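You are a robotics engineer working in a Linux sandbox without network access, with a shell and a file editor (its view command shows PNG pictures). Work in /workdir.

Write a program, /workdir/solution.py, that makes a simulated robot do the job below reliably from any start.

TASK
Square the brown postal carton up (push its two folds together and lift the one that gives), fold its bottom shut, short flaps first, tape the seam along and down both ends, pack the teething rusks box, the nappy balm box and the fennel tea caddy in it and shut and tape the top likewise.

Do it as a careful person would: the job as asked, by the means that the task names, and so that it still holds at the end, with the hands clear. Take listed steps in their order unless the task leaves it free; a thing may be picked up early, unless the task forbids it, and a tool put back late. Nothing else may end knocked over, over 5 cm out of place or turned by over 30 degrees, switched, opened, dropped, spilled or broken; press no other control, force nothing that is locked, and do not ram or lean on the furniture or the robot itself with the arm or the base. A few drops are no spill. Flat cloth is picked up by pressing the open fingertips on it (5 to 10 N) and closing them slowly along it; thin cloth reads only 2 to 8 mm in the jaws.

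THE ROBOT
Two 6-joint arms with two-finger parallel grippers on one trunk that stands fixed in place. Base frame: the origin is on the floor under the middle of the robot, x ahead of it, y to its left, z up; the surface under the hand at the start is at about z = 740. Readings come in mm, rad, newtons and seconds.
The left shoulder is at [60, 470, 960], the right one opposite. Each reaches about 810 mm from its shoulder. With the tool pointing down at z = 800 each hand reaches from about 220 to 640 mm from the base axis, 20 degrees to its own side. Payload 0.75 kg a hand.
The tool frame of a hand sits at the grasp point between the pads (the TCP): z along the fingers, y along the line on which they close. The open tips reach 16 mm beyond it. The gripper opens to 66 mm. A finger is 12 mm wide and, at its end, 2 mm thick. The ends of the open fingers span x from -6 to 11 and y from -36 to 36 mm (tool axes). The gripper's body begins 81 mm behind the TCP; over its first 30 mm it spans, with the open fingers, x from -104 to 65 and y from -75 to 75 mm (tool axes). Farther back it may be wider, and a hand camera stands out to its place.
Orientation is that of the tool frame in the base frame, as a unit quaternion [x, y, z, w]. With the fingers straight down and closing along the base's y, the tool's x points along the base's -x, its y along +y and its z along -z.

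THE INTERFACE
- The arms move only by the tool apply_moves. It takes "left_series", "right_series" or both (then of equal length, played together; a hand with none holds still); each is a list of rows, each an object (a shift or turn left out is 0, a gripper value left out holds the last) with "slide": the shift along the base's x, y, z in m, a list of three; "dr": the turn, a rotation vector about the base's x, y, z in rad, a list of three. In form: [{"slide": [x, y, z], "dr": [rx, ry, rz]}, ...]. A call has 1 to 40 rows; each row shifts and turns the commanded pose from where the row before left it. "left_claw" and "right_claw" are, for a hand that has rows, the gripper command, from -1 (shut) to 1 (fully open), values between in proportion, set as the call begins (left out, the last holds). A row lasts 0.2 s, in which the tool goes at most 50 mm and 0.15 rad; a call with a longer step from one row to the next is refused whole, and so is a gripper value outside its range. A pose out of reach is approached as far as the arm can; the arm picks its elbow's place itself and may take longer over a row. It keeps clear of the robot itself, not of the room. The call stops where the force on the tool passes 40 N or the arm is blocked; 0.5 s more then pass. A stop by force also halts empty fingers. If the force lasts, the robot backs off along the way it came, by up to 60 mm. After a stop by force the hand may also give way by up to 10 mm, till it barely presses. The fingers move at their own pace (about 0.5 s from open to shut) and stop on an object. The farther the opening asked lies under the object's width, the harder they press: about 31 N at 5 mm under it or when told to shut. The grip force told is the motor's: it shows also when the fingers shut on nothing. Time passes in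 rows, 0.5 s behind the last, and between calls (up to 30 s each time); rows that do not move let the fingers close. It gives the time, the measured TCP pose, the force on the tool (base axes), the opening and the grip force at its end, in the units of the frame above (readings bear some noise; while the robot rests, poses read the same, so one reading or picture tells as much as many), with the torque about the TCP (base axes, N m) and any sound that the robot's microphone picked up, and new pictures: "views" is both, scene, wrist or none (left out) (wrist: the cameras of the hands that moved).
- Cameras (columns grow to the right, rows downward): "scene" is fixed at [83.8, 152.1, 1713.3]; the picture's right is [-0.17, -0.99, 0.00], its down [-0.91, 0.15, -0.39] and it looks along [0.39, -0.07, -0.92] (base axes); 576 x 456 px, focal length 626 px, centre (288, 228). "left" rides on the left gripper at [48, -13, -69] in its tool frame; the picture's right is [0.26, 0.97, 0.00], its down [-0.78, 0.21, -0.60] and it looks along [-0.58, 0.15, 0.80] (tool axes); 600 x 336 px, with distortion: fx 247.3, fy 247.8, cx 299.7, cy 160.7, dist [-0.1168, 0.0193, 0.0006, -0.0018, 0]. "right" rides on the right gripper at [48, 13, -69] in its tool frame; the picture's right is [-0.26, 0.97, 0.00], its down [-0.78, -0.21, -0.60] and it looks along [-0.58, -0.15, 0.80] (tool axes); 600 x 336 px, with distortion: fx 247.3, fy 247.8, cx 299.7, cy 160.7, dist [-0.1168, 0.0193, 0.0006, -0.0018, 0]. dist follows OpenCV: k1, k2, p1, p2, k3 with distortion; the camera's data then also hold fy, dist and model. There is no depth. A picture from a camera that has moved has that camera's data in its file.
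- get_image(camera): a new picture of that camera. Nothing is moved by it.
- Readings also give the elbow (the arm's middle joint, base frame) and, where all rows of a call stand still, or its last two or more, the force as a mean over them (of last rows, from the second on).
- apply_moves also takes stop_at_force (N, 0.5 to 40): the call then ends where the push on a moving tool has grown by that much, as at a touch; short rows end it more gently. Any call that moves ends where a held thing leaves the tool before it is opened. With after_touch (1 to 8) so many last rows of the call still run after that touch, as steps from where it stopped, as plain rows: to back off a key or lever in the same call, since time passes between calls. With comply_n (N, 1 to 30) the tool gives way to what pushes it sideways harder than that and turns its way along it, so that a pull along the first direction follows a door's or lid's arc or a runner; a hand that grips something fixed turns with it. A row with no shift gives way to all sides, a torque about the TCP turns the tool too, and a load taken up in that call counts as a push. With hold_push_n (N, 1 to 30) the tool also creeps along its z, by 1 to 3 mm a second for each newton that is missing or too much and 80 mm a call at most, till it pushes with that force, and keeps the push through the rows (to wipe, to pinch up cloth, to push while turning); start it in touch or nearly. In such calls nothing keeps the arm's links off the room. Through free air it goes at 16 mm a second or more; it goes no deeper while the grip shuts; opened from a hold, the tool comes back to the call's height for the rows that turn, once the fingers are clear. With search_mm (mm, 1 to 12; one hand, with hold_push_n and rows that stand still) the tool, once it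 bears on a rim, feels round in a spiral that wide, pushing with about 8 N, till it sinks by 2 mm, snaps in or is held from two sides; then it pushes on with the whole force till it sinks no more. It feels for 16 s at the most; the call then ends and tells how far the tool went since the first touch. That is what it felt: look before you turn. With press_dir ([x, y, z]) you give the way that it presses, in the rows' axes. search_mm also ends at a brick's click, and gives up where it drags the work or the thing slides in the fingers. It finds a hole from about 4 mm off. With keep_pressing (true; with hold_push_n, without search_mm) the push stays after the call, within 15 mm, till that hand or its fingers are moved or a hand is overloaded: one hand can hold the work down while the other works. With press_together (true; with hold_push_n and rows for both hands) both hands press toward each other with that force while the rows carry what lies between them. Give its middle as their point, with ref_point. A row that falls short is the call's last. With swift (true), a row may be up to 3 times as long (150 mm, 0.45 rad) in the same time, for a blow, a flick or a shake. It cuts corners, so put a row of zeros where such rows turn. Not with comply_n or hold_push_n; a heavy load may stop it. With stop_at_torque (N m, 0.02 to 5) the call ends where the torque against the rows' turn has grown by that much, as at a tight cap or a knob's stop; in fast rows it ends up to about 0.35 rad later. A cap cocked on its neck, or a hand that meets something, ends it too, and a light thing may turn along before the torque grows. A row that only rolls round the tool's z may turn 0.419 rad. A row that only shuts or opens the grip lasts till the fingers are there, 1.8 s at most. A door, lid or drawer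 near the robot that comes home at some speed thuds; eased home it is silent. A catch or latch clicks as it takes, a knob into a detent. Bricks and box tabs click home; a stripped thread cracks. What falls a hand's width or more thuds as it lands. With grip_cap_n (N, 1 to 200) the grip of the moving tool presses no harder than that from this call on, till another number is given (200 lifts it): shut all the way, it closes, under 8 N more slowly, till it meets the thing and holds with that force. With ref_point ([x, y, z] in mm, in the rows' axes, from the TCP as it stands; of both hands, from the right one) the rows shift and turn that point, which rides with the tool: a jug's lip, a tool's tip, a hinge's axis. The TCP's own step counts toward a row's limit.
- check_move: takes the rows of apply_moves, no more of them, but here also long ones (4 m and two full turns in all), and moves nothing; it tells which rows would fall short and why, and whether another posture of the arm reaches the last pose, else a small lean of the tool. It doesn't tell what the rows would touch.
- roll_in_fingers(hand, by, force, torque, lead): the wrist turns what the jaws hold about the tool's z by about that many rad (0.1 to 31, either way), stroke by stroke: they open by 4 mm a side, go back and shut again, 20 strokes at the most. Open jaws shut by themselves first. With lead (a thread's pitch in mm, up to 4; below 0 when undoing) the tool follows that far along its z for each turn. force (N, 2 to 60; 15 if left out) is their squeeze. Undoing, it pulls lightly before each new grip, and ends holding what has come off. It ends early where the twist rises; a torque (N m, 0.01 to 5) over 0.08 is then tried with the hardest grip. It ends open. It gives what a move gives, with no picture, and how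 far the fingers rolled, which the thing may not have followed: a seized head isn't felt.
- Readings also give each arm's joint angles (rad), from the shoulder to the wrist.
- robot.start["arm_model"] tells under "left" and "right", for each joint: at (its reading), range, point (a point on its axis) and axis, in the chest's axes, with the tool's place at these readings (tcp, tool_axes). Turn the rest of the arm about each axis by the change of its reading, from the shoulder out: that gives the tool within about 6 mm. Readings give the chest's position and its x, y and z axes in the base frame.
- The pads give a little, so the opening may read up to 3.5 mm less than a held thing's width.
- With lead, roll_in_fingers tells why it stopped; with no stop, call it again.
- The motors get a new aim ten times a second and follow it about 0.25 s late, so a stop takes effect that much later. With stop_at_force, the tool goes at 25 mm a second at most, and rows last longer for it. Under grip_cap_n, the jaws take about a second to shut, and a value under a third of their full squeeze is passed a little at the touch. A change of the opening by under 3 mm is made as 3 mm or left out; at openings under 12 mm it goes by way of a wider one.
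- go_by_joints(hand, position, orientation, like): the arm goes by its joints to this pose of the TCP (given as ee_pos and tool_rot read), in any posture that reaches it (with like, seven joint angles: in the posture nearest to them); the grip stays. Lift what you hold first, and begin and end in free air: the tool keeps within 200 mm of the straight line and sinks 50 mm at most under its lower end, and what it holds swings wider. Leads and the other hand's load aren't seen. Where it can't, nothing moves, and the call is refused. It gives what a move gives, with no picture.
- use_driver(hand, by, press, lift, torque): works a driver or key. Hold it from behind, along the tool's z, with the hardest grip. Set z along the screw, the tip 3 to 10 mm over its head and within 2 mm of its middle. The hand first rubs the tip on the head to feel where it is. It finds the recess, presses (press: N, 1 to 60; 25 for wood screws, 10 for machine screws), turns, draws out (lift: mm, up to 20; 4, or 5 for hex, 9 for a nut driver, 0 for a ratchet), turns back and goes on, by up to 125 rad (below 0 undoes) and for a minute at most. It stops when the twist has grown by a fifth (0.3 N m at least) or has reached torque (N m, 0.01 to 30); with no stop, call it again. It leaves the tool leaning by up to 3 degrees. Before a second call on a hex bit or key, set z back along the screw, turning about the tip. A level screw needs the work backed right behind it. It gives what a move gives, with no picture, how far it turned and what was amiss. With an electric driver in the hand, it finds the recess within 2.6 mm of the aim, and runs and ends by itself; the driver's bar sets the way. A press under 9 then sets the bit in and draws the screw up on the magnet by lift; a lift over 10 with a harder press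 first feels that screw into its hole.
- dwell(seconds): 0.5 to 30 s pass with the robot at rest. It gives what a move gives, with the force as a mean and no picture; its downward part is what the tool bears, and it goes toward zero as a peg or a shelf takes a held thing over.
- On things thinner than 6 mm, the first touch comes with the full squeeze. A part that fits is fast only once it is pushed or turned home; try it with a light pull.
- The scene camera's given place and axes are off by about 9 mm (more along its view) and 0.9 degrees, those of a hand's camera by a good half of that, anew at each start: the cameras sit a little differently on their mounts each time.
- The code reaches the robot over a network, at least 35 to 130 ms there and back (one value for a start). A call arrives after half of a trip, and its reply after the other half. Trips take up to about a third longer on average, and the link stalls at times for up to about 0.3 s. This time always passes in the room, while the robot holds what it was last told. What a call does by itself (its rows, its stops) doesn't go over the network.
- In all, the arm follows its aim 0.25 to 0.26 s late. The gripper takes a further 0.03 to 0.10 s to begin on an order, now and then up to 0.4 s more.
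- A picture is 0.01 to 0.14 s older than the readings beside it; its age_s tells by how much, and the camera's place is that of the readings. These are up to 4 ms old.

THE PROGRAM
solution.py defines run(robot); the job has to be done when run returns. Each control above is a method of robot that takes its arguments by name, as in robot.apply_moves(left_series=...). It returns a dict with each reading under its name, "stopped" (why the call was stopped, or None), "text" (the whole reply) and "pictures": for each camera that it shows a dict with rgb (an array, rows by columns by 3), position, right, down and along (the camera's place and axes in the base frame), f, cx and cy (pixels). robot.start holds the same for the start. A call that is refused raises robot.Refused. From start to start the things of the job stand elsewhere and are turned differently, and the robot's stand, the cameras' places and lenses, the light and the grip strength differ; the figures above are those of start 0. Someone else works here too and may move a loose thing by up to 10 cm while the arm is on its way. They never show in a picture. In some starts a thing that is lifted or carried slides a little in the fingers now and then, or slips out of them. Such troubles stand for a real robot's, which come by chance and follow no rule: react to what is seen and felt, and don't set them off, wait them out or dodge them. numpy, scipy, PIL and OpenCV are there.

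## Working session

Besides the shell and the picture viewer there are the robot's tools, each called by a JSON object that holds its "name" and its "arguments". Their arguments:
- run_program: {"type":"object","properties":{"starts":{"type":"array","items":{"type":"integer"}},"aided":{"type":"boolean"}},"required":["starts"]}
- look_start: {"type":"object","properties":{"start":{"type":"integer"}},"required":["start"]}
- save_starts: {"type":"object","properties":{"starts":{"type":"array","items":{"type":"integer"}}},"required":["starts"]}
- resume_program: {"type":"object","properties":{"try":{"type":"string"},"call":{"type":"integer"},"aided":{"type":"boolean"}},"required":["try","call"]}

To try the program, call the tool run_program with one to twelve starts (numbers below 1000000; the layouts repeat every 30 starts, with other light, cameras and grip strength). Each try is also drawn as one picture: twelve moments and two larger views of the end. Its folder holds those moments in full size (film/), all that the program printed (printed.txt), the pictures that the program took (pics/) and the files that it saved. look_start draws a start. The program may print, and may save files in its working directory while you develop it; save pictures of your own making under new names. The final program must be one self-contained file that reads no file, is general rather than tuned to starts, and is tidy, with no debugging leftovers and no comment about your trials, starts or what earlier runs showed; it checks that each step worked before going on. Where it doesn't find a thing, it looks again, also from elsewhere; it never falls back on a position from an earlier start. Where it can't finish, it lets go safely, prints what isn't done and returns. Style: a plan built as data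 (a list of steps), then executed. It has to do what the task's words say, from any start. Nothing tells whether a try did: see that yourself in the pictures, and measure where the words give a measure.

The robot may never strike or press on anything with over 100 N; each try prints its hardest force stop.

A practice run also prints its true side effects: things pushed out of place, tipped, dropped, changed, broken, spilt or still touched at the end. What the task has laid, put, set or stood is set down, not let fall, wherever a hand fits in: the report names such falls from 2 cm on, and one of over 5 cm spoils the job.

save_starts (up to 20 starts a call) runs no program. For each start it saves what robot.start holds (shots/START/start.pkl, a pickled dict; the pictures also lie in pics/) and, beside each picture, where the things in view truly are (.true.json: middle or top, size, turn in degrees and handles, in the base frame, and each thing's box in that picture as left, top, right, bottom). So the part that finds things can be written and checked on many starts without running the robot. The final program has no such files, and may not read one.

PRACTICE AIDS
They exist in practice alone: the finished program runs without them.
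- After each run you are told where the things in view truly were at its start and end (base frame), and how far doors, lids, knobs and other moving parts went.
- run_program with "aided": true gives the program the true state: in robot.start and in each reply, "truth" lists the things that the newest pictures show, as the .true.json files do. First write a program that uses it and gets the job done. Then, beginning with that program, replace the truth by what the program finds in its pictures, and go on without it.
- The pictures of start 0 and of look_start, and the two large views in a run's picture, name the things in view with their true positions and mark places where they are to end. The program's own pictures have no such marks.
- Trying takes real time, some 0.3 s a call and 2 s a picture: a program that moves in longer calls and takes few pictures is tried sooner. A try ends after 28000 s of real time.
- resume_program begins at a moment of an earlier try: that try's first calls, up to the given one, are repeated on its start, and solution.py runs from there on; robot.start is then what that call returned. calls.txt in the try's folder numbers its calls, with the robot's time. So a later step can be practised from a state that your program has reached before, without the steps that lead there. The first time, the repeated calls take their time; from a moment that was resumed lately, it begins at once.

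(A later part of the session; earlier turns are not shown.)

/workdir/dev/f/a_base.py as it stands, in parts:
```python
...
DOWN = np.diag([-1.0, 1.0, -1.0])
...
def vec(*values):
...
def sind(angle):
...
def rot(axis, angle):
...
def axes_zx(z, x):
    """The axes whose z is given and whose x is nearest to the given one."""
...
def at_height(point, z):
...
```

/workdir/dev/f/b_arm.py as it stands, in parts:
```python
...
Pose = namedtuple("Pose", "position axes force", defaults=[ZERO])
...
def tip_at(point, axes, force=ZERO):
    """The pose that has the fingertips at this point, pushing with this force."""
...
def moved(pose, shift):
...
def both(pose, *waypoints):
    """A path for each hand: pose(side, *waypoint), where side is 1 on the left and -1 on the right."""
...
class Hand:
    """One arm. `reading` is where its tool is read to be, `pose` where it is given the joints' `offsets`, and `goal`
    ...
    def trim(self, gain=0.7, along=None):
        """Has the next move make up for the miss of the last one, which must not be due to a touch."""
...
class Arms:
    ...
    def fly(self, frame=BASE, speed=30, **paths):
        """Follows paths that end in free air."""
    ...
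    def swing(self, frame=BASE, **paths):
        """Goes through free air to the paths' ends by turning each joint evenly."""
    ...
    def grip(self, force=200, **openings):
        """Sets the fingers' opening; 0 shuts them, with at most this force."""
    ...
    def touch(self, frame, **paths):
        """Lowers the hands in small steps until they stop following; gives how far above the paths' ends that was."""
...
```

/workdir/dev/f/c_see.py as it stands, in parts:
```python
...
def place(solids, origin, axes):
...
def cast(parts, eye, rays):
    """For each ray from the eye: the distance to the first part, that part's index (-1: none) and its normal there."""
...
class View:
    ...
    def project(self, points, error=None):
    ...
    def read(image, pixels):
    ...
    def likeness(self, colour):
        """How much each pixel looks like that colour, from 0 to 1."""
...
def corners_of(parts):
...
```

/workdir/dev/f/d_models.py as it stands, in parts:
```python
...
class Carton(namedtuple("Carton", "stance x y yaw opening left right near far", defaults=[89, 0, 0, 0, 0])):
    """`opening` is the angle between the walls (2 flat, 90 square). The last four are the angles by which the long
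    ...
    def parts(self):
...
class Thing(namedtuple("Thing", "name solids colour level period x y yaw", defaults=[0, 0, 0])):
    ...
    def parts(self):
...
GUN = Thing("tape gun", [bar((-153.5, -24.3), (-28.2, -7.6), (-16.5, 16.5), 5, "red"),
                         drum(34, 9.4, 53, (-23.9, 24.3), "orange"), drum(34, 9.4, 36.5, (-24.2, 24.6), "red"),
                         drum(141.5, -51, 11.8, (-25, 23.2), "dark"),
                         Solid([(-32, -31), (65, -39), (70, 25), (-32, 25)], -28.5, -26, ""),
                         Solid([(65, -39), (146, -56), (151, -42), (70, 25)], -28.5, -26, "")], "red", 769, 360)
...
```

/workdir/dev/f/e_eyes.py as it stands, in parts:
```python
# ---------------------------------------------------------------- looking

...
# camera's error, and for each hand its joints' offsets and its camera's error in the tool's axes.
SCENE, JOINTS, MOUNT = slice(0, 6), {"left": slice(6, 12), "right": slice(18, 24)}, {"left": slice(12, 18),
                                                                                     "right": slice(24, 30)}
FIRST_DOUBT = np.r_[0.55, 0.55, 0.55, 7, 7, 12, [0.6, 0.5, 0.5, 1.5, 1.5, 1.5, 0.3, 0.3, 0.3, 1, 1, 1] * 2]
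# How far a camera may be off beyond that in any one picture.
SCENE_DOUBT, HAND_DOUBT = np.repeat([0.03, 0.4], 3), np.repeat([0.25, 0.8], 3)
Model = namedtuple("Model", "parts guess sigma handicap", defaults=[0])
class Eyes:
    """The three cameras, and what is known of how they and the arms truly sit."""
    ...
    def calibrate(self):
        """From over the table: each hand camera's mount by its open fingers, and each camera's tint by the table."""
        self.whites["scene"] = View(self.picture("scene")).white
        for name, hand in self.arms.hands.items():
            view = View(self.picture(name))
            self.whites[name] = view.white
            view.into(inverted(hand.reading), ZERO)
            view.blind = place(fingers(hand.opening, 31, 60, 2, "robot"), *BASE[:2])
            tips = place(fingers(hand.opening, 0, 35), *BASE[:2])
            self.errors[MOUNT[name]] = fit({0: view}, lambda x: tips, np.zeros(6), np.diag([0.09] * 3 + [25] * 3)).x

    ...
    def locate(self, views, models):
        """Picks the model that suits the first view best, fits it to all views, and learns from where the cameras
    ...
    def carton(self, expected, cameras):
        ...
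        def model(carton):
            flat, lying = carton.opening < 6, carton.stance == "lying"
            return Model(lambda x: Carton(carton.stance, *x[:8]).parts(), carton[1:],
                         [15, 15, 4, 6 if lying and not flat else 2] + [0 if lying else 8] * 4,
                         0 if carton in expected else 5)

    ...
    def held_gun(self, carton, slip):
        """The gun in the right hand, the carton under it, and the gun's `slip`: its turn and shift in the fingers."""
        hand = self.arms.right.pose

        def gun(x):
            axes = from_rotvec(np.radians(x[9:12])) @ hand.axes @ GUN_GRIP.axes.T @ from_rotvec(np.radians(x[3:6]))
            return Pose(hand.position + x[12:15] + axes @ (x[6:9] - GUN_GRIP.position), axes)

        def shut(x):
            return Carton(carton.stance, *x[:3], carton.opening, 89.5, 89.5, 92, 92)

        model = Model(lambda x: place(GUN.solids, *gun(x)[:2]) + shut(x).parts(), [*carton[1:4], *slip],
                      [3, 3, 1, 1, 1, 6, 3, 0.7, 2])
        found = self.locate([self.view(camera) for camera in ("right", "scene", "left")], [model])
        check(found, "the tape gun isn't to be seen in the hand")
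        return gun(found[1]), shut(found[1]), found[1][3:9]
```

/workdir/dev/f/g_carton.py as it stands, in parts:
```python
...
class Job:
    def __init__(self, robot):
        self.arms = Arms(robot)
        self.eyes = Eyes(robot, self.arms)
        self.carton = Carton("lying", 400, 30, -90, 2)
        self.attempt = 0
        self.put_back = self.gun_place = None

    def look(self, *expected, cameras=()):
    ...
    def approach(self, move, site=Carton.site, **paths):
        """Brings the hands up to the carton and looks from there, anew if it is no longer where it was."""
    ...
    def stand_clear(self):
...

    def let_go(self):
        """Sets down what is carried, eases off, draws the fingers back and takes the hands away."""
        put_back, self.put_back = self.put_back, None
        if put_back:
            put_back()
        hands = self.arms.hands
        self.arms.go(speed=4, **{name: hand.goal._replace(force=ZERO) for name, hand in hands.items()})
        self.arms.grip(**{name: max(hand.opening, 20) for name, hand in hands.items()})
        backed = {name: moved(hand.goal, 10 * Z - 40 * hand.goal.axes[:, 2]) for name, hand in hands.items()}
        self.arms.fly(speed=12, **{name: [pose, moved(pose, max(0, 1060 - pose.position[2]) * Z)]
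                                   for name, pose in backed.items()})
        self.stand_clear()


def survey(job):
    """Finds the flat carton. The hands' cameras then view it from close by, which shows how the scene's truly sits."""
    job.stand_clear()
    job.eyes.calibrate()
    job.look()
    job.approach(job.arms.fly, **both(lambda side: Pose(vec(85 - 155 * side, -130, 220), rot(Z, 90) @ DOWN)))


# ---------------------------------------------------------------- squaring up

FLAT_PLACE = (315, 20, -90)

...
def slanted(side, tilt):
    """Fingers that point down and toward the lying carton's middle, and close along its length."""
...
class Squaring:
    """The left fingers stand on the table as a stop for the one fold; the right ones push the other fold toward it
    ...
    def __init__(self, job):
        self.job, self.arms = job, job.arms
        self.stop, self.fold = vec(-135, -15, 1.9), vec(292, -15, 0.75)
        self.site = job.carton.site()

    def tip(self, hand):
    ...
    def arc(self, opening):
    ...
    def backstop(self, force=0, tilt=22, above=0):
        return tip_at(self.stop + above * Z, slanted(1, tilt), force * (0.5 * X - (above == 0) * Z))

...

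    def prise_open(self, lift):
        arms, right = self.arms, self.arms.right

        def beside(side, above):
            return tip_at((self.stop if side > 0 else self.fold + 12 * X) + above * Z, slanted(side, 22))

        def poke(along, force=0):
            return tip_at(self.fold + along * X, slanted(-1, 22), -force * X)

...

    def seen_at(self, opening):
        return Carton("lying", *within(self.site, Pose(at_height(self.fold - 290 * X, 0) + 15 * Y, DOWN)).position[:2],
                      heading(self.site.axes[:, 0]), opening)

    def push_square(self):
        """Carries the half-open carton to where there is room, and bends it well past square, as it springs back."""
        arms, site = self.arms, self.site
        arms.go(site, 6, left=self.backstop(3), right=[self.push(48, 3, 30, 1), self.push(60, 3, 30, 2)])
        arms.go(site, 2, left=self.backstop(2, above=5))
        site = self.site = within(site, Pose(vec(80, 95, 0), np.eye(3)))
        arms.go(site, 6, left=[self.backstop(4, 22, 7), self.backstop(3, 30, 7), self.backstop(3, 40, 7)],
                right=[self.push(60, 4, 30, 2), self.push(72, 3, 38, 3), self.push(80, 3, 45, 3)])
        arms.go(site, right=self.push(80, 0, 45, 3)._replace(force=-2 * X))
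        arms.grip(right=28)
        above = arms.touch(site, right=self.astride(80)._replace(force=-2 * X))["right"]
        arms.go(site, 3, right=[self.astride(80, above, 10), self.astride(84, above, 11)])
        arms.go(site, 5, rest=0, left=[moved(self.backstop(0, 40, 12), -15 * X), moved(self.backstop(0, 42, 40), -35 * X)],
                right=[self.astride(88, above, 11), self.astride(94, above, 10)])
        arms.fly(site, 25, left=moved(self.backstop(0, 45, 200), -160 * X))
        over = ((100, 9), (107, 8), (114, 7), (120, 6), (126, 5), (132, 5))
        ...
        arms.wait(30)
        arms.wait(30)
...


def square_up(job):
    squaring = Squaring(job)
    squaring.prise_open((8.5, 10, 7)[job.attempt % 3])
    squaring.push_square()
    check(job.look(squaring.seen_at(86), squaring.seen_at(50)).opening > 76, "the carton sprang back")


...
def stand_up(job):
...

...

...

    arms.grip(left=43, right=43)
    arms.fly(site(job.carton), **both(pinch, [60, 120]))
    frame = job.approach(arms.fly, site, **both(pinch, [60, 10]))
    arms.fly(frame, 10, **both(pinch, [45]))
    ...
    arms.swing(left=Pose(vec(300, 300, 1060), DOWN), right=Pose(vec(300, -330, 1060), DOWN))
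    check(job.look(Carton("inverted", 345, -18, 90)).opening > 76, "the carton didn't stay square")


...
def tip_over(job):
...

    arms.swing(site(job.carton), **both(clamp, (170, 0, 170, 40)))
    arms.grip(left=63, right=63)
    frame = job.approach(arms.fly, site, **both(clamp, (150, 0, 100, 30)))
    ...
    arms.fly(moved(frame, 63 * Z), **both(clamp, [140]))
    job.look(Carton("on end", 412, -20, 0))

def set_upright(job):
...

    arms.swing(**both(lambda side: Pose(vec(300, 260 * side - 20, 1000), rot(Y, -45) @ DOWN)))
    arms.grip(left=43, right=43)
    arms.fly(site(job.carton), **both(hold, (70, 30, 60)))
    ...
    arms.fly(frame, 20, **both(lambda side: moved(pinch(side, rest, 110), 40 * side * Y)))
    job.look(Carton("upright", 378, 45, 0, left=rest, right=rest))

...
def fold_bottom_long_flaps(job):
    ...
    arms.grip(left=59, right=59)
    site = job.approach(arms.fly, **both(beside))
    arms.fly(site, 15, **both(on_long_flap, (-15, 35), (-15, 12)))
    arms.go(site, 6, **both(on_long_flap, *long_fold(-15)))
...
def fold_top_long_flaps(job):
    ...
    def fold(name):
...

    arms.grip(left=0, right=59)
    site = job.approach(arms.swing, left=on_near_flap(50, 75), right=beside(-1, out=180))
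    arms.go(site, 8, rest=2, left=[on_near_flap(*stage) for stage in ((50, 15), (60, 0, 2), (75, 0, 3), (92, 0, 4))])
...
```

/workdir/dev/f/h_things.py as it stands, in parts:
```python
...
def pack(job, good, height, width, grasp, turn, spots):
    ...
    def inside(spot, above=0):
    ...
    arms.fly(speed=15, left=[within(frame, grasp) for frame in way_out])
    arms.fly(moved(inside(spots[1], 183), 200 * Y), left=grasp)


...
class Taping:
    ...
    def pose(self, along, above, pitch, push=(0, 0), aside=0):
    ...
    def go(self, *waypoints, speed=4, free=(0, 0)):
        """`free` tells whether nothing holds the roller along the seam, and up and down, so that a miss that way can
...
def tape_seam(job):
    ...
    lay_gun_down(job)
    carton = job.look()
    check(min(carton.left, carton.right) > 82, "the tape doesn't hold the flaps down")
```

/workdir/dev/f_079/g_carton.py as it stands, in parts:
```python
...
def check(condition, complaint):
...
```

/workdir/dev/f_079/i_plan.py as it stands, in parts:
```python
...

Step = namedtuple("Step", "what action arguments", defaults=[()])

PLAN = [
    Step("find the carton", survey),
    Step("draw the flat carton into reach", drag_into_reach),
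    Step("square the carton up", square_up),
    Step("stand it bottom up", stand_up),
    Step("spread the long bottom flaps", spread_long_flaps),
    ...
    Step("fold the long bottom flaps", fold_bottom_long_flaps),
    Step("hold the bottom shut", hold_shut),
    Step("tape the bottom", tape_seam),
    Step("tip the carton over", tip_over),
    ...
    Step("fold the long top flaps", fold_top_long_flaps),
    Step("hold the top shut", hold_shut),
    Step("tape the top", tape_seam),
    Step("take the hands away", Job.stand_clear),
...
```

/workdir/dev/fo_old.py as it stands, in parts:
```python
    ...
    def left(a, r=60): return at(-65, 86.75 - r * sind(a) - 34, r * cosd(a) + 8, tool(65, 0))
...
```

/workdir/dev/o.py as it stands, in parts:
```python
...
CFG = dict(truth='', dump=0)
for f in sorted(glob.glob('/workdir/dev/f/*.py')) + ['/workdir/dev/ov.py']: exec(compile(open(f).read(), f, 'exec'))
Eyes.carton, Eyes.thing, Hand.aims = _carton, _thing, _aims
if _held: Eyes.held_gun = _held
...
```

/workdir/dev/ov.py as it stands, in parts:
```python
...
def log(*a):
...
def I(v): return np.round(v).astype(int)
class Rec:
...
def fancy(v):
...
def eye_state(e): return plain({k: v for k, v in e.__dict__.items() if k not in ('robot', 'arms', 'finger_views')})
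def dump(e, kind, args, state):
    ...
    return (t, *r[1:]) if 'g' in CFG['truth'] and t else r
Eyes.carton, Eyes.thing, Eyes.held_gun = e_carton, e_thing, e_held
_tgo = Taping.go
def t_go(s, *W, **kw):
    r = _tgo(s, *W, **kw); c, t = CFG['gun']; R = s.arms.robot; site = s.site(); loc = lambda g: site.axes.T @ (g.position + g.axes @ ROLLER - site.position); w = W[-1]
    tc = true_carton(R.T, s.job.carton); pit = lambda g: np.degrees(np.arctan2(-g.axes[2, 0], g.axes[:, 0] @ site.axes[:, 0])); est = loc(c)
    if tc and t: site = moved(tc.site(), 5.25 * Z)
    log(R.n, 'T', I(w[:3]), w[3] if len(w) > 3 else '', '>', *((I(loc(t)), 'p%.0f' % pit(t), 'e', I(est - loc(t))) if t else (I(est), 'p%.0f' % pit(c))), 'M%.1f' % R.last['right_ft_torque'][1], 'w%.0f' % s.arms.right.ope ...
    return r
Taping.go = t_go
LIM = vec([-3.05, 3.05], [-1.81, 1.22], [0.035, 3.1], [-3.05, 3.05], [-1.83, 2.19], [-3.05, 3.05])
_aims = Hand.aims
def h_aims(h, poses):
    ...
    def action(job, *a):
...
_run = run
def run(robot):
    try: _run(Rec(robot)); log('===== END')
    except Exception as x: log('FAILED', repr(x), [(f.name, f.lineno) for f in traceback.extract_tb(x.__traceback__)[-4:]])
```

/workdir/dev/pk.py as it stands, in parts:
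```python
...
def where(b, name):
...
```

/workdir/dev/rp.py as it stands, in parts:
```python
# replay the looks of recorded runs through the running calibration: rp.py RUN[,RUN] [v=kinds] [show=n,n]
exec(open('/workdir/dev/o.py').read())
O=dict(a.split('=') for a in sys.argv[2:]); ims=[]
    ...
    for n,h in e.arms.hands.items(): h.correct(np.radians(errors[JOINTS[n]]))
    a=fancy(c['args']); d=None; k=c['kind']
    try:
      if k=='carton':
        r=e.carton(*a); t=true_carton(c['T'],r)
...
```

View /workdir/pics/a.png

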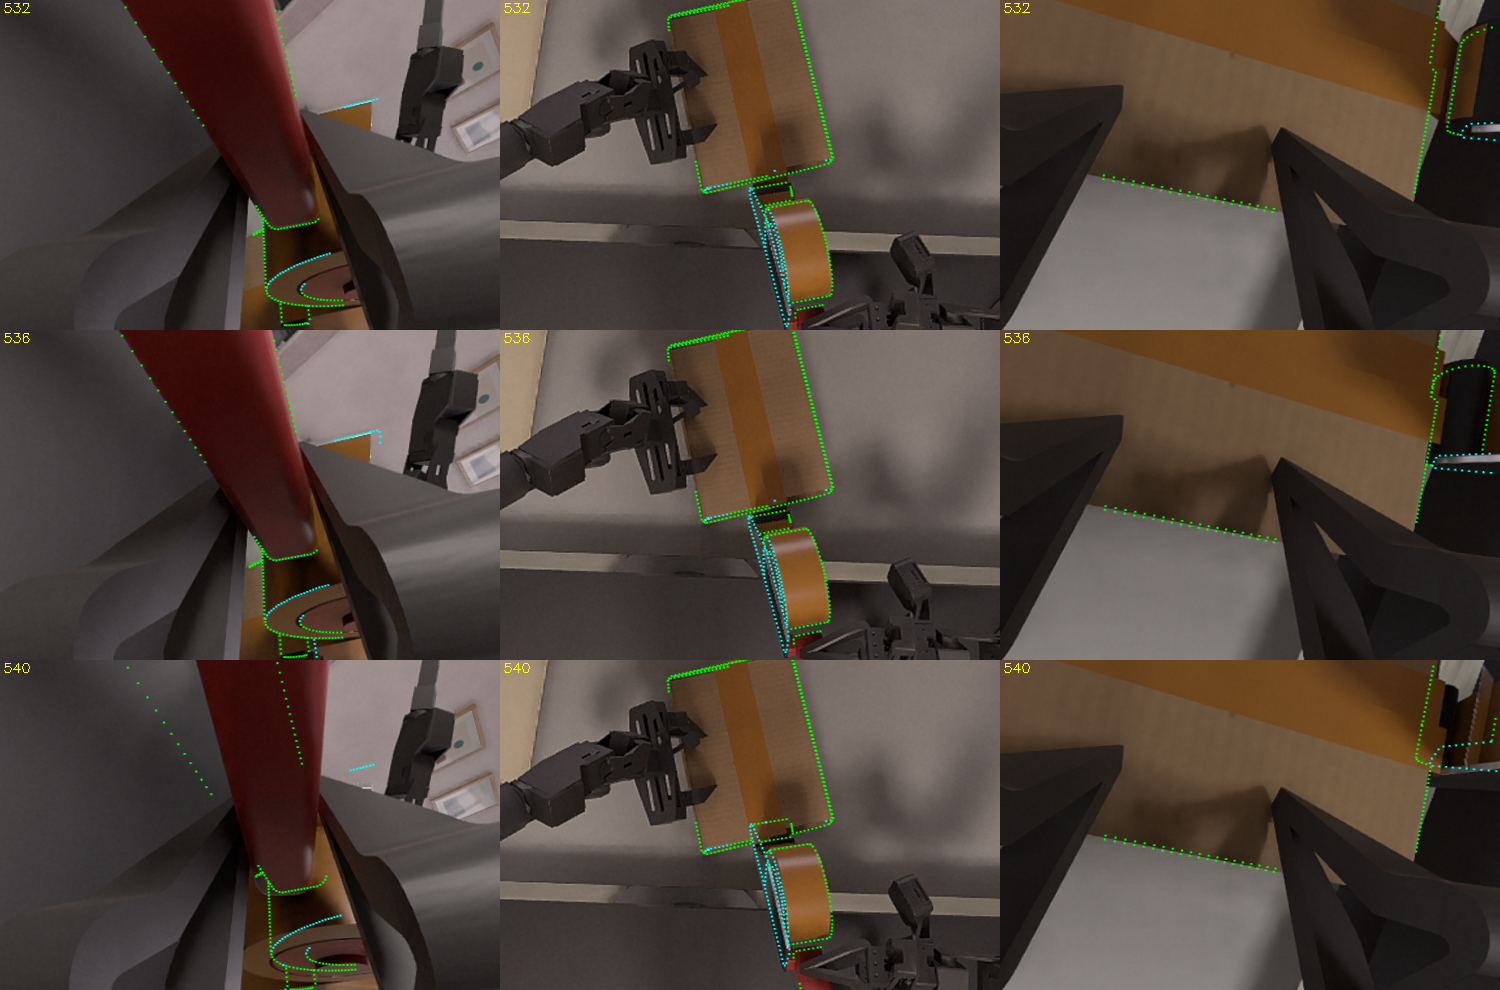

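```bash
cd /workdir; python3 - <<'E'
def edit(p, *pairs):
    p='dev/f/'+p; s=open(p).read()
    for a,b in zip(pairs[::2],pairs[1::2]):
        if isinstance(a,tuple):
            i=s.index(a[0]); j=s.index(a[1],i) if a[1] else len(s); s=s[:i]+b+s[j:]
        else:
            assert s.count(a)==1,(p,a,s.count(a)); s=s.replace(a,b)
    open(p,'w').write(s)
import inspect
open('dev/ed.py','w').write('''def edit(p, *pairs):
    p='/workdir/dev/f/'+p if '/' not in p else p; s=open(p).read()
    for a,b in zip(pairs[::2],pairs[1::2]):
        if isinstance(a,tuple):
            i=s.index(a[0]); j=s.index(a[1],i) if a[1] else len(s); s=s[:i]+b+s[j:]
        else:
            assert s.count(a)==1,(p,a,s.count(a)); s=s.replace(a,b)
    open(p,'w').write(s)
''')
edit('e_eyes.py',
('SCENE, JOINTS, MOUNT','# How far a camera'),'''SCENE = slice(0, 6)
JOINTS = {"left": slice(6, 12), "right": slice(18, 24)}
MOUNT = {"left": slice(12, 18), "right": slice(24, 30)}
FIRST_DOUBT = np.r_[0.8, 0.8, 0.8, 9, 9, 15, [0.6, 0.5, 0.5, 1.5, 1.5, 1.5, 0.4, 0.4, 0.4, 1, 1, 1] * 2]
''',
'np.diag([0.09] * 3 + [25] * 3)','np.diag([0.1] * 3 + [36] * 3)',
'''            flat, lying = carton.opening < 6, carton.stance == "lying"
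''','''            flat, lying = carton.opening < 6, carton.stance == "lying"
''',
'[15, 15, 4, 6 if lying and not flat else 2]','[15, 15, 4, 0.5 if flat else 6 if lying else 2]',
('        model = Model(lambda x: place(GUN',None),'''        models = [Model(lambda x: place(GUN.solids, *gun(x)[:2]) + shut(x).parts(), np.r_[carton[1:4], slip[:2], turn, slip[3:]],
                        [3, 3, 1, 1, 1, 4, 3, 0.7, 2]) for turn in slip[2] + vec(-18, -12, -6, 0, 6, 12, 18)]
        found = self.locate([self.view(camera) for camera in ("right", "scene", "left")], models)
        check(found, "the tape gun isn't to be seen in the hand")
        return gun(found[1]), shut(found[1]), found[1][3:9]

    def colour_at(self, camera, colour, *groups):
        """For each group of points: how like the colour the picture is at those that it shows."""
        view, likes = self.view(camera), []
        for points in groups:
            depth = np.linalg.norm(points - view.eye, axis=1)
            pixels = view.project(points)
            seen = view.inside(pixels) & (cast(view.blind, view.eye, (points - view.eye) / depth[:, None])[0] > depth)
            likes.append(np.where(seen, view.read(view.likeness(colour), pixels), np.nan))
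        return likes
''')
edit('g_carton.py',
'''        self.attempt = 0
''','''        self.attempt, self.might_be = 0, []
''',
'''    def let_go(self):''','''    def take_stock(self):
        """After a mishap the carton may rest another way, and its walls and flaps may stand at any angle."""
        carton = self.look(self.carton, *self.might_be)
        if carton.stance == "lying":
            self.look(*[carton._replace(opening=angle) for angle in (2, 15, 30, 50, 70, 88)])
        else:
            carton = self.look(carton, *[carton._replace(left=angle, right=angle) for angle in (-20, 15, 45, 88)])
            for flap in Carton._fields[-4:]:
                carton = self.look(carton, *[carton._replace(**{flap: angle}) for angle in (-15, 20, 55, 90)])

    def let_go(self):''',
('def survey(job):','# ------'),'''def survey(job):
    """Finds the flat carton. The hands' cameras then view it two ways, which shows how cameras and joints sit."""
    job.stand_clear()
    job.eyes.calibrate()
    job.look()
    job.approach(job.arms.fly, **both(lambda side: Pose(vec(85 - 225 * side, -10, 270), axes_zx(-Z, -side * X))))
    job.approach(job.arms.fly, **both(lambda side: Pose(vec(85 - 155 * side, -130, 240), rot(Z, 90) @ DOWN)))


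''',
'FLAT_PLACE = (315, 20, -90)','FLAT_PLACE, SQUARING_PLACE = (315, 20, -90), (410, -60, -90)',
('    def prise_open(self, lift):','    def seen_at'),'''    def span(self):
        return np.linalg.norm(self.arms.left.tip - self.arms.right.tip)

    def take_hold(self, lift):
        """Feels for the table, then pushes the right fold, just above its crease, until the left one meets the stop."""
        arms, right = self.arms, self.arms.right

        def beside(side, above):
            return tip_at((self.stop if side > 0 else self.fold + 12 * X) + above * Z, slanted(side, 22))

        def poke(along, force=0):
            return tip_at(self.arc(self.opening) + along * X - (self.opening > 6) * 6 * Z, slanted(-1, 22), -force * X)

        def miss():
            return self.site.axes.T @ (right.pose.position - right.goal.position)

        arms.grip(left=6, right=0)
        site = self.site = self.job.approach(arms.fly, **both(beside, [90 + 100 * sind(self.job.carton.opening)]))
        self.opening = self.job.carton.opening if self.job.carton.opening > 6 else 2
        arms.fly(site, 15, **both(beside, [20]))
        arms.touch(site, **both(beside, [0]))
        self.stop, self.fold = self.tip(arms.left), at_height(self.fold, self.tip(right)[2] + lift)
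        arms.go(site, 6, left=self.backstop()._replace(force=-8 * Z), right=poke(14))
        for _ in range(4):
            arms.go(site, 2, right=[poke(12), poke(6)])
            right.trim(1, Z)
            if abs(miss()[2]) < 0.8:
                break
        for along in range(-2, -50, -4):
            arms.go(site, 2, right=poke(along))
            if miss()[0] > 3.5:
                break
            right.trim(0.6, Z)
        check(miss()[0] > 3.5, "the fingers missed the fold")
        self.fold[0] += along + miss()[0]
        arms.go(site, 2, left=self.backstop(9), right=poke(0, 6))

    def prise_open(self):
        """Lifts the fold a little and pushes ever harder until the walls part, which brings the folds closer."""
        arms, span = self.arms, self.span()

        def lift(opening, force):
            return self.push(self.opening + opening, 0, 28)._replace(force=-force * X)

        arms.go(self.site, 5, left=[self.backstop(10), self.backstop(12)], right=[lift(8, 7), lift(8, 13)])
        for force in (12, 16, 20, 24):
            arms.go(self.site, 5, rest=2, left=self.backstop(force), right=lift(18, force))
            if self.span() < span - 3:
                break
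        stages = ((24, 6), (35, 4))
        arms.go(self.site, 6, left=[self.backstop(force) for _, force in stages],
                right=[self.push(max(opening, self.opening + 18), force, 28) for opening, force in stages])
        check(self.span() < span - 9, "the fold didn't give")

''',
'''        return tip_at(self.stop + above * Z, slanted(1, tilt), force * (0.5 * X - (above == 0) * Z))''',
'''        push = max(force / 2, force - 6) * X - min(force, 13) * (above == 0) * Z
        return tip_at(self.stop + above * Z, slanted(1, tilt), push)''',
'''        self.site = job.carton.site()
''','''        self.site, self.opening = job.carton.site(), 2
''',
('        arms, site = self.arms, self.site\n        arms.go(site, 6, left=self.backstop(3)','        arms.go(site, right=self.push(80, 0'),
'''        arms, site, least = self.arms, self.site, min(self.opening + 18, 80)

        def push(opening, *how):
            return self.push(max(opening, least), *how)

        arms.go(site, 6, left=self.backstop(3), right=[push(48, 3, 30, 1), push(60, 3, 30, 2)])
        arms.go(site, 2, left=self.backstop(2, above=5))
        site = self.site = Carton("lying", *SQUARING_PLACE).site()
        arms.go(site, 6, left=[self.backstop(4, 22, 7), self.backstop(3, 30, 7), self.backstop(3, 40, 7)],
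                right=[push(60, 4, 30, 2), push(72, 3, 38, 3), push(80, 3, 45, 3)])
''',
'''    squaring = Squaring(job)
    squaring.prise_open((8.5, 10, 7)[job.attempt % 3])
''','''    if job.carton.opening > 76:
        return
    squaring = Squaring(job)
    squaring.take_hold((9, 8, 10)[job.attempt % 3])
    squaring.prise_open()
''',
'''    arms.grip(left=43, right=43)
    arms.fly(site(job.carton), **both(pinch, [60, 120]))
''','''    if job.carton.stance == "inverted":
        return
    job.might_be = [Carton("inverted", 345, -18, 90)]
    arms.grip(left=43, right=43)
    arms.fly(site(job.carton), **both(pinch, [60, 120]))
''',
'''    check(job.look(Carton("inverted", 345, -18, 90)).opening > 76, "the carton didn't stay square")''','''    job.look(*job.might_be)''',
'''    arms.swing(site(job.carton), **both(clamp, (170, 0, 170, 40)))
''','''    if job.carton.stance == "on end":
        return
    job.might_be = [Carton("on end", 412, -20, 0)]
    arms.swing(site(job.carton), **both(clamp, (170, 0, 170, 40)))
''',
'''    job.look(Carton("on end", 412, -20, 0))''','''    job.look(*job.might_be)''',
'''    arms.swing(**both(lambda side: Pose(vec(300, 260 * side - 20, 1000), rot(Y, -45) @ DOWN)))
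''','''    if job.carton.stance == "upright":
        return
    job.might_be = [Carton("upright", 378, 45, 0)]
    arms.swing(**both(lambda side: Pose(vec(300, 260 * side - 20, 1000), rot(Y, -45) @ DOWN)))
''',
'''    job.look(Carton("upright", 378, 45, 0, left=rest, right=rest))''','''    job.look(job.might_be[0]._replace(left=rest, right=rest))''',
'''    arms.grip(left=0, right=59)
    site = job.approach(arms.swing, left=on_near''','''    if job.carton.near > 80:
        return fold_bottom_long_flaps(job)
    arms.grip(left=0, right=59)
    site = job.approach(arms.swing, left=on_near''',
'''    site = job.approach(arms.fly, **both(beside))
''','''    site = job.approach(arms.swing if job.attempt else arms.fly, **both(beside))
''')
edit('h_things.py',
'''    arms.fly(moved(inside(spots[1], 183), 200 * Y), left=grasp)
''','''    body = corners_of(place(good.solids, *inside(spots[1])[:2]))
    points = np.random.default_rng(0).dirichlet([1 / len(body)] * len(body), 300) @ body
    seen = np.nansum(job.eyes.colour_at("left", good.colour, points)[0] > 0.5)
    check(seen > 5, f"the {good.name} isn't to be seen in the carton")
    arms.fly(moved(inside(spots[1], 183), 200 * Y), left=grasp)
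''',
('    carton = job.look()\n    check(min(carton.left',None),'''    check_tape(job)


def check_tape(job):
    """All along the seam the tape must show, more orange than the card on either side."""
    site = job.look().site()
    lines = [vec(*[(along, aside, 5) for along in range(-110, 111, 10)]) @ site.axes.T + site.position
             for aside in (-50, -12, 12, 50)]
    right, *tape, left = job.eyes.colour_at("scene", "orange", *lines)
    bare = np.minimum(*tape) < np.fmin(left, right) + 0.15
    check(bare.sum() < 4, "the tape doesn't cover the seam")
''')
edit('i_plan.py',
('Step = namedtuple','PLAN = ['),'''# `back` is by how many steps the plan is wound back when this one fails.
Step = namedtuple("Step", "what action arguments back", defaults=[(), 0])
ATTEMPTS = 4

''',
'square_up),','square_up, back=1),',
'"hold the bottom shut", hold_shut)','"hold the bottom shut", hold_shut, back=1)',
'"hold the top shut", hold_shut)','"hold the top shut", hold_shut, back=1)',
'"tape the bottom", tape_seam)','"tape the bottom", tape_seam, back=2)',
'"tape the top", tape_seam)','"tape the top", tape_seam, back=2)',
('def run(robot):',None),'''def run(robot):
    job, index, failures = Job(robot), 0, [0] * len(PLAN)
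    while index < len(PLAN):
        step, job.attempt = PLAN[index], failures[index]
        try:
            step.action(job, *step.arguments)
            job.might_be = []
            index += 1
        except (Trouble, robot.Refused) as trouble:
            print(f"Trying to {step.what}: {trouble}.")
            failures[index] += 1
            for remedy in (job.let_go, job.let_go, job.take_stock)[1:]:
                try:
                    remedy()
                except (Trouble, robot.Refused) as further:
                    print(f"After that: {further}.")
            if failures[index] == ATTEMPTS:
                print("Not done:", "; ".join(step.what for step in PLAN[index:]))
                return
            index -= step.back
    print("The carton is packed and taped.")
''')
edit('/workdir/dev/ov.py','Eyes.carton, Eyes.thing, Eyes.held_gun = e_carton, e_thing, e_held\n','''Eyes.carton, Eyes.thing, Eyes.held_gun = e_carton, e_thing, e_held
_col = Eyes.colour_at
def e_col(e, *args):
    st = eye_state(e); r = _col(e, *args); dump(e, 'colour', args, st)
    log(e.robot.n, 'colour', args[1], *((np.nansum(r[0] > .5), np.isfinite(r[0]).sum()) if len(r) == 1 else (I(np.nan_to_num(np.minimum(r[1], r[2]) - np.fmin(r[0], r[3]), nan=9.99) * 10),)))
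    return r
Eyes.colour_at = e_col
_span = Squaring.span
def s_span(s): r = _span(s); log(s.arms.robot.n, 'span %.1f' % r); return r
Squaring.span = s_span
''')
edit('/workdir/dev/rp.py',"    a=fancy(c['args']); d=None; k=c['kind']\n","    a=fancy(c['args']); d=None; k=c['kind']\n    if k=='colour': continue\n")
edit('/workdir/dev/o.py',"Eyes.carton, Eyes.thing, Hand.aims = _carton, _thing, _aims","Eyes.carton, Eyes.thing, Eyes.colour_at, Hand.aims = _carton, _thing, _col, _aims")
E
dev/B until=2; grep -n "def let_go" -A14 dev/f/g_carton.py | head -3
```

```text
40:    def let_go(self):
41-        """Sets down what is carried, eases off, draws the fingers back and takes the hands away."""
42-        put_back, self.put_back = self.put_back, NoneTraceback (most recent call last):
  File "<stdin>", line 237, in <module>
  File "<stdin>", line 2, in edit
FileNotFoundError: [Errno 2] No such file or directory: 'dev/f//workdir/dev/ov.py'
```

{"name": "run_program", "arguments": {"starts": [37,43,49], "aided": true}}

```text
start 37: the program ran to its end; ended at 173 s after 72 calls; force stops 0; side effects: none; picture: runs/081_start37/film.png
truly, at the start (base frame, mm): brown postal carton middle [397.0, 63.0, 742.0], turned -88.0 degrees; teething rusks box middle [491.0, 322.0, 779.0], turned -88.0 degrees; brown postal carton inside top [353.0, 61.0, 828.0], turned -88.0 degrees; nappy balm box middle [316.0, 317.0, 761.0], turned -84.0 degrees; fennel tea caddy middle [404.0, 319.0, 780.0], turned -88.0 degrees; brown postal carton front bottom flap middle [303.0, 59.0, 742.0], turned to 0.0 degrees (shut 90.0, open 0.0); brown postal carton back wall middle [403.0, -107.0, 752.0], turned to 178.0 degrees (shut 90.0, open 0.0); brown postal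 carton back bottom flap middle [310.0, -110.0, 752.0], turned to 0.0 degrees (shut 90.0, open 0.0); brown postal carton left bottom flap middle [306.0, 95.0, 749.0], turned to 0.0 degrees (shut 90.0, open 0.0); brown postal carton left wall middle [396.0, 98.0, 749.0], turned to 2.0 degrees (shut 90.0, open 0.0); brown postal carton front top flap middle [491.0, 66.0, 742.0], turned to 0.0 degrees (shut 90.0, open 0.0); brown postal carton back top flap middle [497.0, -104.0, 752.0], turned to 0.0 degrees (shut 90.0, open 0.0); brown postal carton left top flap middle [486.0, 101.0, 749.0], turned to 0.0 degrees (shut 90.0, open 0.0); cream goods tray middle [406.0, 319.0, 747.0], turned -88.0 degrees
truly, at the end (base frame, mm): brown postal carton middle [410.0, -54.0, 742.0], turned -91.0 degrees; teething rusks box middle [491.0, 322.0, 779.0], turned -88.0 degrees; brown postal carton inside top [365.0, -54.0, 828.0], turned -91.0 degrees; nappy balm box middle [316.0, 317.0, 761.0], turned -84.0 degrees; fennel tea caddy middle [404.0, 319.0, 780.0], turned -88.0 degrees; brown postal carton right wall middle [408.0, -182.0, 828.0], turned to 86.3 degrees (shut 90.0, open 0.0); brown postal carton right bottom flap middle [318.0, -180.0, 828.0], turned to 0.0 degrees (shut 90.0, open 0.0); brown postal carton back wall middle [410.0, -65.0, 915.0], turned to 93.7 degrees (shut 90.0, open 0.0); brown postal carton right top flap middle [498.0, -183.0, 828.0], turned to -0.0 degrees (shut 90.0, open 0.0); brown postal carton back bottom flap middle [316.0, -64.0, 915.0], turned to 0.0 degrees (shut 90.0, open 0.0); brown postal carton back top flap middle [503.0, -66.0, 915.0], turned to 0.0 degrees (shut 90.0, open 0.0); cream goods tray middle [406.0, 319.0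, 747.0], turned -88.0 degrees; brown postal carton left wall middle [411.0, 62.0, 829.0], turned to 86.3 degrees (shut 90.0, open 0.0); brown postal carton left bottom flap middle [322.0, 63.0, 829.0], turned to 0.0 degrees (shut 90.0, open 0.0); brown postal carton left top flap middle [501.0, 61.0, 829.0], turned to 0.0 degrees (shut 90.0, open 0.0); brown postal carton front bottom flap middle [316.0, -53.0, 742.0], turned to 0.1 degrees (shut 90.0, open 0.0)
truly, parts that move: brown postal carton front bottom flap turns from 90 (shut) to 0 (open) degrees: 0 at the start, 0 to 0.1 on the way, 0.1 at the end; brown postal carton back wall turns from 90 (shut) to 0 (open) degrees: 178 at the start, 45.4 to 178 on the way, 93.7 at the end; brown postal carton back bottom flap turns from 90 (shut) to 0 (open) degrees: 0 at the start, 0 to 0 on the way, 0 at the end; brown postal carton left bottom flap turns from 90 (shut) to 0 (open) degrees: 0 at the start, 0 to 0 on the way, 0 at the end; brown postal carton left wall turns from 90 (shut) to 0 (open) degrees: 2 at the start, 2 to 134.6 on the way, 86.3 at the end; brown postal carton front top flap turns from 90 (shut) to 0 (open) degrees: 0 at the start, 0 to 0.7 on the way, 0.6 at the end; brown postal carton back top flap turns from 90 (shut) to 0 (open) degrees: 0 at the start, 0 to 0 on the way, 0 at the end; brown postal carton left top flap turns from 90 (shut) to 0 (open) degrees: 0 at the start, 0 to 0 on the way, 0 at the end

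start 43: the program ran to its end; ended at 172 s after 75 calls; force stops 0; side effects: none; picture: runs/081_start43/film.png
truly, at the start (base frame, mm): teething rusks box middle [510.0, 250.0, 779.0], turned -99.0 degrees; brown postal carton inside top [309.0, -3.0, 828.0], turned -85.0 degrees; nappy balm box middle [337.0, 277.0, 761.0], turned -95.0 degrees; fennel tea caddy middle [424.0, 264.0, 780.0], turned -99.0 degrees; brown postal carton left wall middle [350.0, 36.0, 749.0], turned to 2.0 degrees (shut 90.0, open 0.0); cream goods tray middle [426.0, 263.0, 747.0], turned -99.0 degrees; brown postal carton left bottom flap middle [261.0, 28.0, 749.0], turned to 0.0 degrees (shut 90.0, open 0.0); brown postal carton front bottom flap middle [260.0, -8.0, 742.0], turned to 0.0 degrees (shut 90.0, open 0.0); brown postal carton left top flap middle [440.0, 44.0, 749.0], turned to 0.0 degrees (shut 90.0, open 0.0); brown postal carton front top flap middle [447.0, 9.0, 742.0], turned to 0.0 degrees (shut 90.0, open 0.0); brown postal carton back wall middle [368.0, -169.0, 752.0], turned to 178.0 degrees (shut 90.0, open 0.0); brown postal carton back bottom flap middle [275.0, -177.0, 752.0], turned to 0.0 degrees (shut 90.0, open 0.0); brown postal carton back top flap middle [462.0, -160.0, 752.0], turned to 0.0 degrees (shut 90.0, open 0.0); red tape gun middle [358.0, -369.0, 769.0], turned 15.0 degrees
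truly, at the end (base frame, mm): brown postal carton middle [410.0, -59.0, 742.0], turned -89.0 degrees; teething rusks box middle [510.0, 250.0, 779.0], turned -99.0 degrees; brown postal carton inside top [365.0, -60.0, 828.0], turned -89.0 degrees; nappy balm box middle [337.0, 277.0, 761.0], turned -95.0 degrees; fennel tea caddy middle [423.0, 266.0, 780.0], turned -101.0 degrees; brown postal carton right wall middle [412.0, -184.0, 829.0], turned to 88.1 degrees (shut 90.0, open 0.0); brown postal carton right bottom flap middle [322.0, -185.0, 828.0], turned to 0.0 degrees (shut 90.0, open 0.0); brown postal carton back wall middle [410.0, -65.0, 915.0], turned to 91.9 degrees (shut 90.0, open 0.0); brown postal carton right top flap middle [502.0, -183.0, 828.0], turned to 0.0 degrees (shut 90.0, open 0.0); brown postal carton back bottom flap middle [316.0, -66.0, 915.0], turned to 0.0 degrees (shut 90.0, open 0.0); brown postal carton back top flap middle [504.0, -63.0, 915.0], turned to 0.0 degrees (shut 90.0, open 0.0); cream goods tray middle [426.0, 263.0, 747.0], turned -99.0 degrees; red tape gun middle [358.0, -369.0, 769.0], turned 15.0 degrees; brown postal carton left wall middle [408.0, 60.0, 829.0], turned to 88.1 degrees (shut 90.0, open 0.0); brown postal carton left bottom flap middle [318.0, 58.0, 829.0], turned to -0.0 degrees (shut 90.0, open 0.0); brown postal carton left top flap middle [498.0, 61.0, 829.0], turned to -0.0 degrees (shut 90.0, open 0.0)
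truly, parts that move: brown postal carton left wall turns from 90 (shut) to 0 (open) degrees: 2 at the start, 2 to 134.7 on the way, 88.1 at the end; brown postal carton left bottom flap turns from 90 (shut) to 0 (open) degrees: 0 at the start, 0 to 0 on the way, -0 at the end; brown postal carton front bottom flap turns from 90 (shut) to 0 (open) degrees: 0 at the start, 0 to 0.1 on the way, 0.1 at the end; brown postal carton left top flap turns from 90 (shut) to 0 (open) degrees: 0 at the start, 0 to 0 on the way, -0 at the end; brown postal carton front top flap turns from 90 (shut) to 0 (open) degrees: 0 at the start, 0 to 0.2 on the way, 0.2 at the end; brown postal carton back wall turns from 90 (shut) to 0 (open) degrees: 178 at the start, 45.3 to 178 on the way, 91.9 at the end; brown postal carton back bottom flap turns from 90 (shut) to 0 (open) degrees: 0 at the start, 0 to 0 on the way, 0 at the end; brown postal carton back top flap turns from 90 (shut) to 0 (open) degrees: 0 at the start, 0 to 0 on the way, 0 at the end

start 49: the program ran to its end; ended at 176 s after 75 calls; force stops 0; side effects: none; picture: runs/081_start49/film.png
truly, at the start (base frame, mm): brown postal carton middle [368.0, 42.0, 742.0], turned -70.0 degrees; teething rusks box middle [489.0, 304.0, 779.0], turned -82.0 degrees; brown postal carton inside top [326.0, 27.0, 828.0], turned -70.0 degrees; nappy balm box middle [316.0, 279.0, 761.0], turned -78.0 degrees; fennel tea caddy middle [403.0, 291.0, 780.0], turned -82.0 degrees; cream goods tray middle [405.0, 292.0, 747.0], turned -82.0 degrees; brown postal carton left bottom flap middle [272.0, 45.0, 749.0], turned to 0.0 degrees (shut 90.0, open 0.0); brown postal carton front bottom flap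 middle [280.0, 10.0, 742.0], turned to 0.0 degrees (shut 90.0, open 0.0); brown postal carton left wall middle [357.0, 75.0, 749.0], turned to 2.0 degrees (shut 90.0, open 0.0); brown postal carton back bottom flap middle [337.0, -150.0, 752.0], turned to 0.0 degrees (shut 90.0, open 0.0); brown postal carton back wall middle [425.0, -118.0, 752.0], turned to 178.0 degrees (shut 90.0, open 0.0); brown postal carton left top flap middle [441.0, 105.0, 749.0], turned to 0.0 degrees (shut 90.0, open 0.0); brown postal carton front top flap middle [457.0, 73.0, 742.0], turned to 0.0 degrees (shut 90.0, open 0.0); brown postal carton back top flap middle [514.0, -87.0, 752.0], turned to 0.0 degrees (shut 90.0, open 0.0)
truly, at the end (base frame, mm): brown postal carton middle [409.0, -56.0, 742.0], turned -89.0 degrees; teething rusks box middle [489.0, 304.0, 779.0], turned -82.0 degrees; brown postal carton inside top [364.0, -56.0, 828.0], turned -89.0 degrees; nappy balm box middle [316.0, 279.0, 761.0], turned -78.0 degrees; fennel tea caddy middle [403.0, 291.0, 780.0], turned -82.0 degrees; brown postal carton right wall middle [410.0, -184.0, 828.0], turned to 85.5 degrees (shut 90.0, open 0.0); brown postal carton right bottom flap middle [320.0, -185.0, 828.0], turned to 0.1 degrees (shut 90.0, open 0.0); brown postal carton back wall middle [409.0, -69.0, 915.0], turned to 94.5 degrees (shut 90.0, open 0.0); brown postal carton right top flap middle [500.0, -183.0, 828.0], turned to 0.0 degrees (shut 90.0, open 0.0); brown postal carton back bottom flap middle [315.0, -69.0, 915.0], turned to 0.0 degrees (shut 90.0, open 0.0); brown postal carton back top flap middle [503.0, -68.0, 915.0], turned to 0.0 degrees (shut 90.0, open 0.0); cream goods tray middle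 [405.0, 292.0, 747.0], turned -82.0 degrees; brown postal carton left wall middle [408.0, 60.0, 829.0], turned to 85.5 degrees (shut 90.0, open 0.0); brown postal carton left bottom flap middle [318.0, 59.0, 829.0], turned to -0.0 degrees (shut 90.0, open 0.0); brown postal carton left top flap middle [498.0, 61.0, 829.0], turned to 0.0 degrees (shut 90.0, open 0.0); red tape gun middle [507.0, -360.0, 769.0], turned -16.0 degrees
truly, parts that move: brown postal carton left bottom flap turns from 90 (shut) to 0 (open) degrees: 0 at the start, 0 to 0 on the way, -0 at the end; brown postal carton front bottom flap turns from 90 (shut) to 0 (open) degrees: 0 at the start, 0 to 0.1 on the way, 0.1 at the end; brown postal carton left wall turns from 90 (shut) to 0 (open) degrees: 2 at the start, 2 to 135 on the way, 85.5 at the end; brown postal carton back bottom flap turns from 90 (shut) to 0 (open) degrees: 0 at the start, 0 to 0 on the way, 0 at the end; brown postal carton back wall turns from 90 (shut) to 0 (open) degrees: 178 at the start, 45 to 178 on the way, 94.5 at the end; brown postal carton left top flap turns from 90 (shut) to 0 (open) degrees: 0 at the start, 0 to 0 on the way, 0 at the end; brown postal carton front top flap turns from 90 (shut) to 0 (open) degrees: 0 at the start, 0 to 0.7 on the way, 0.6 at the end; brown postal carton back top flap turns from 90 (shut) to 0 (open) degrees: 0 at the start, 0 to 0 on the way, 0 at the end
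```

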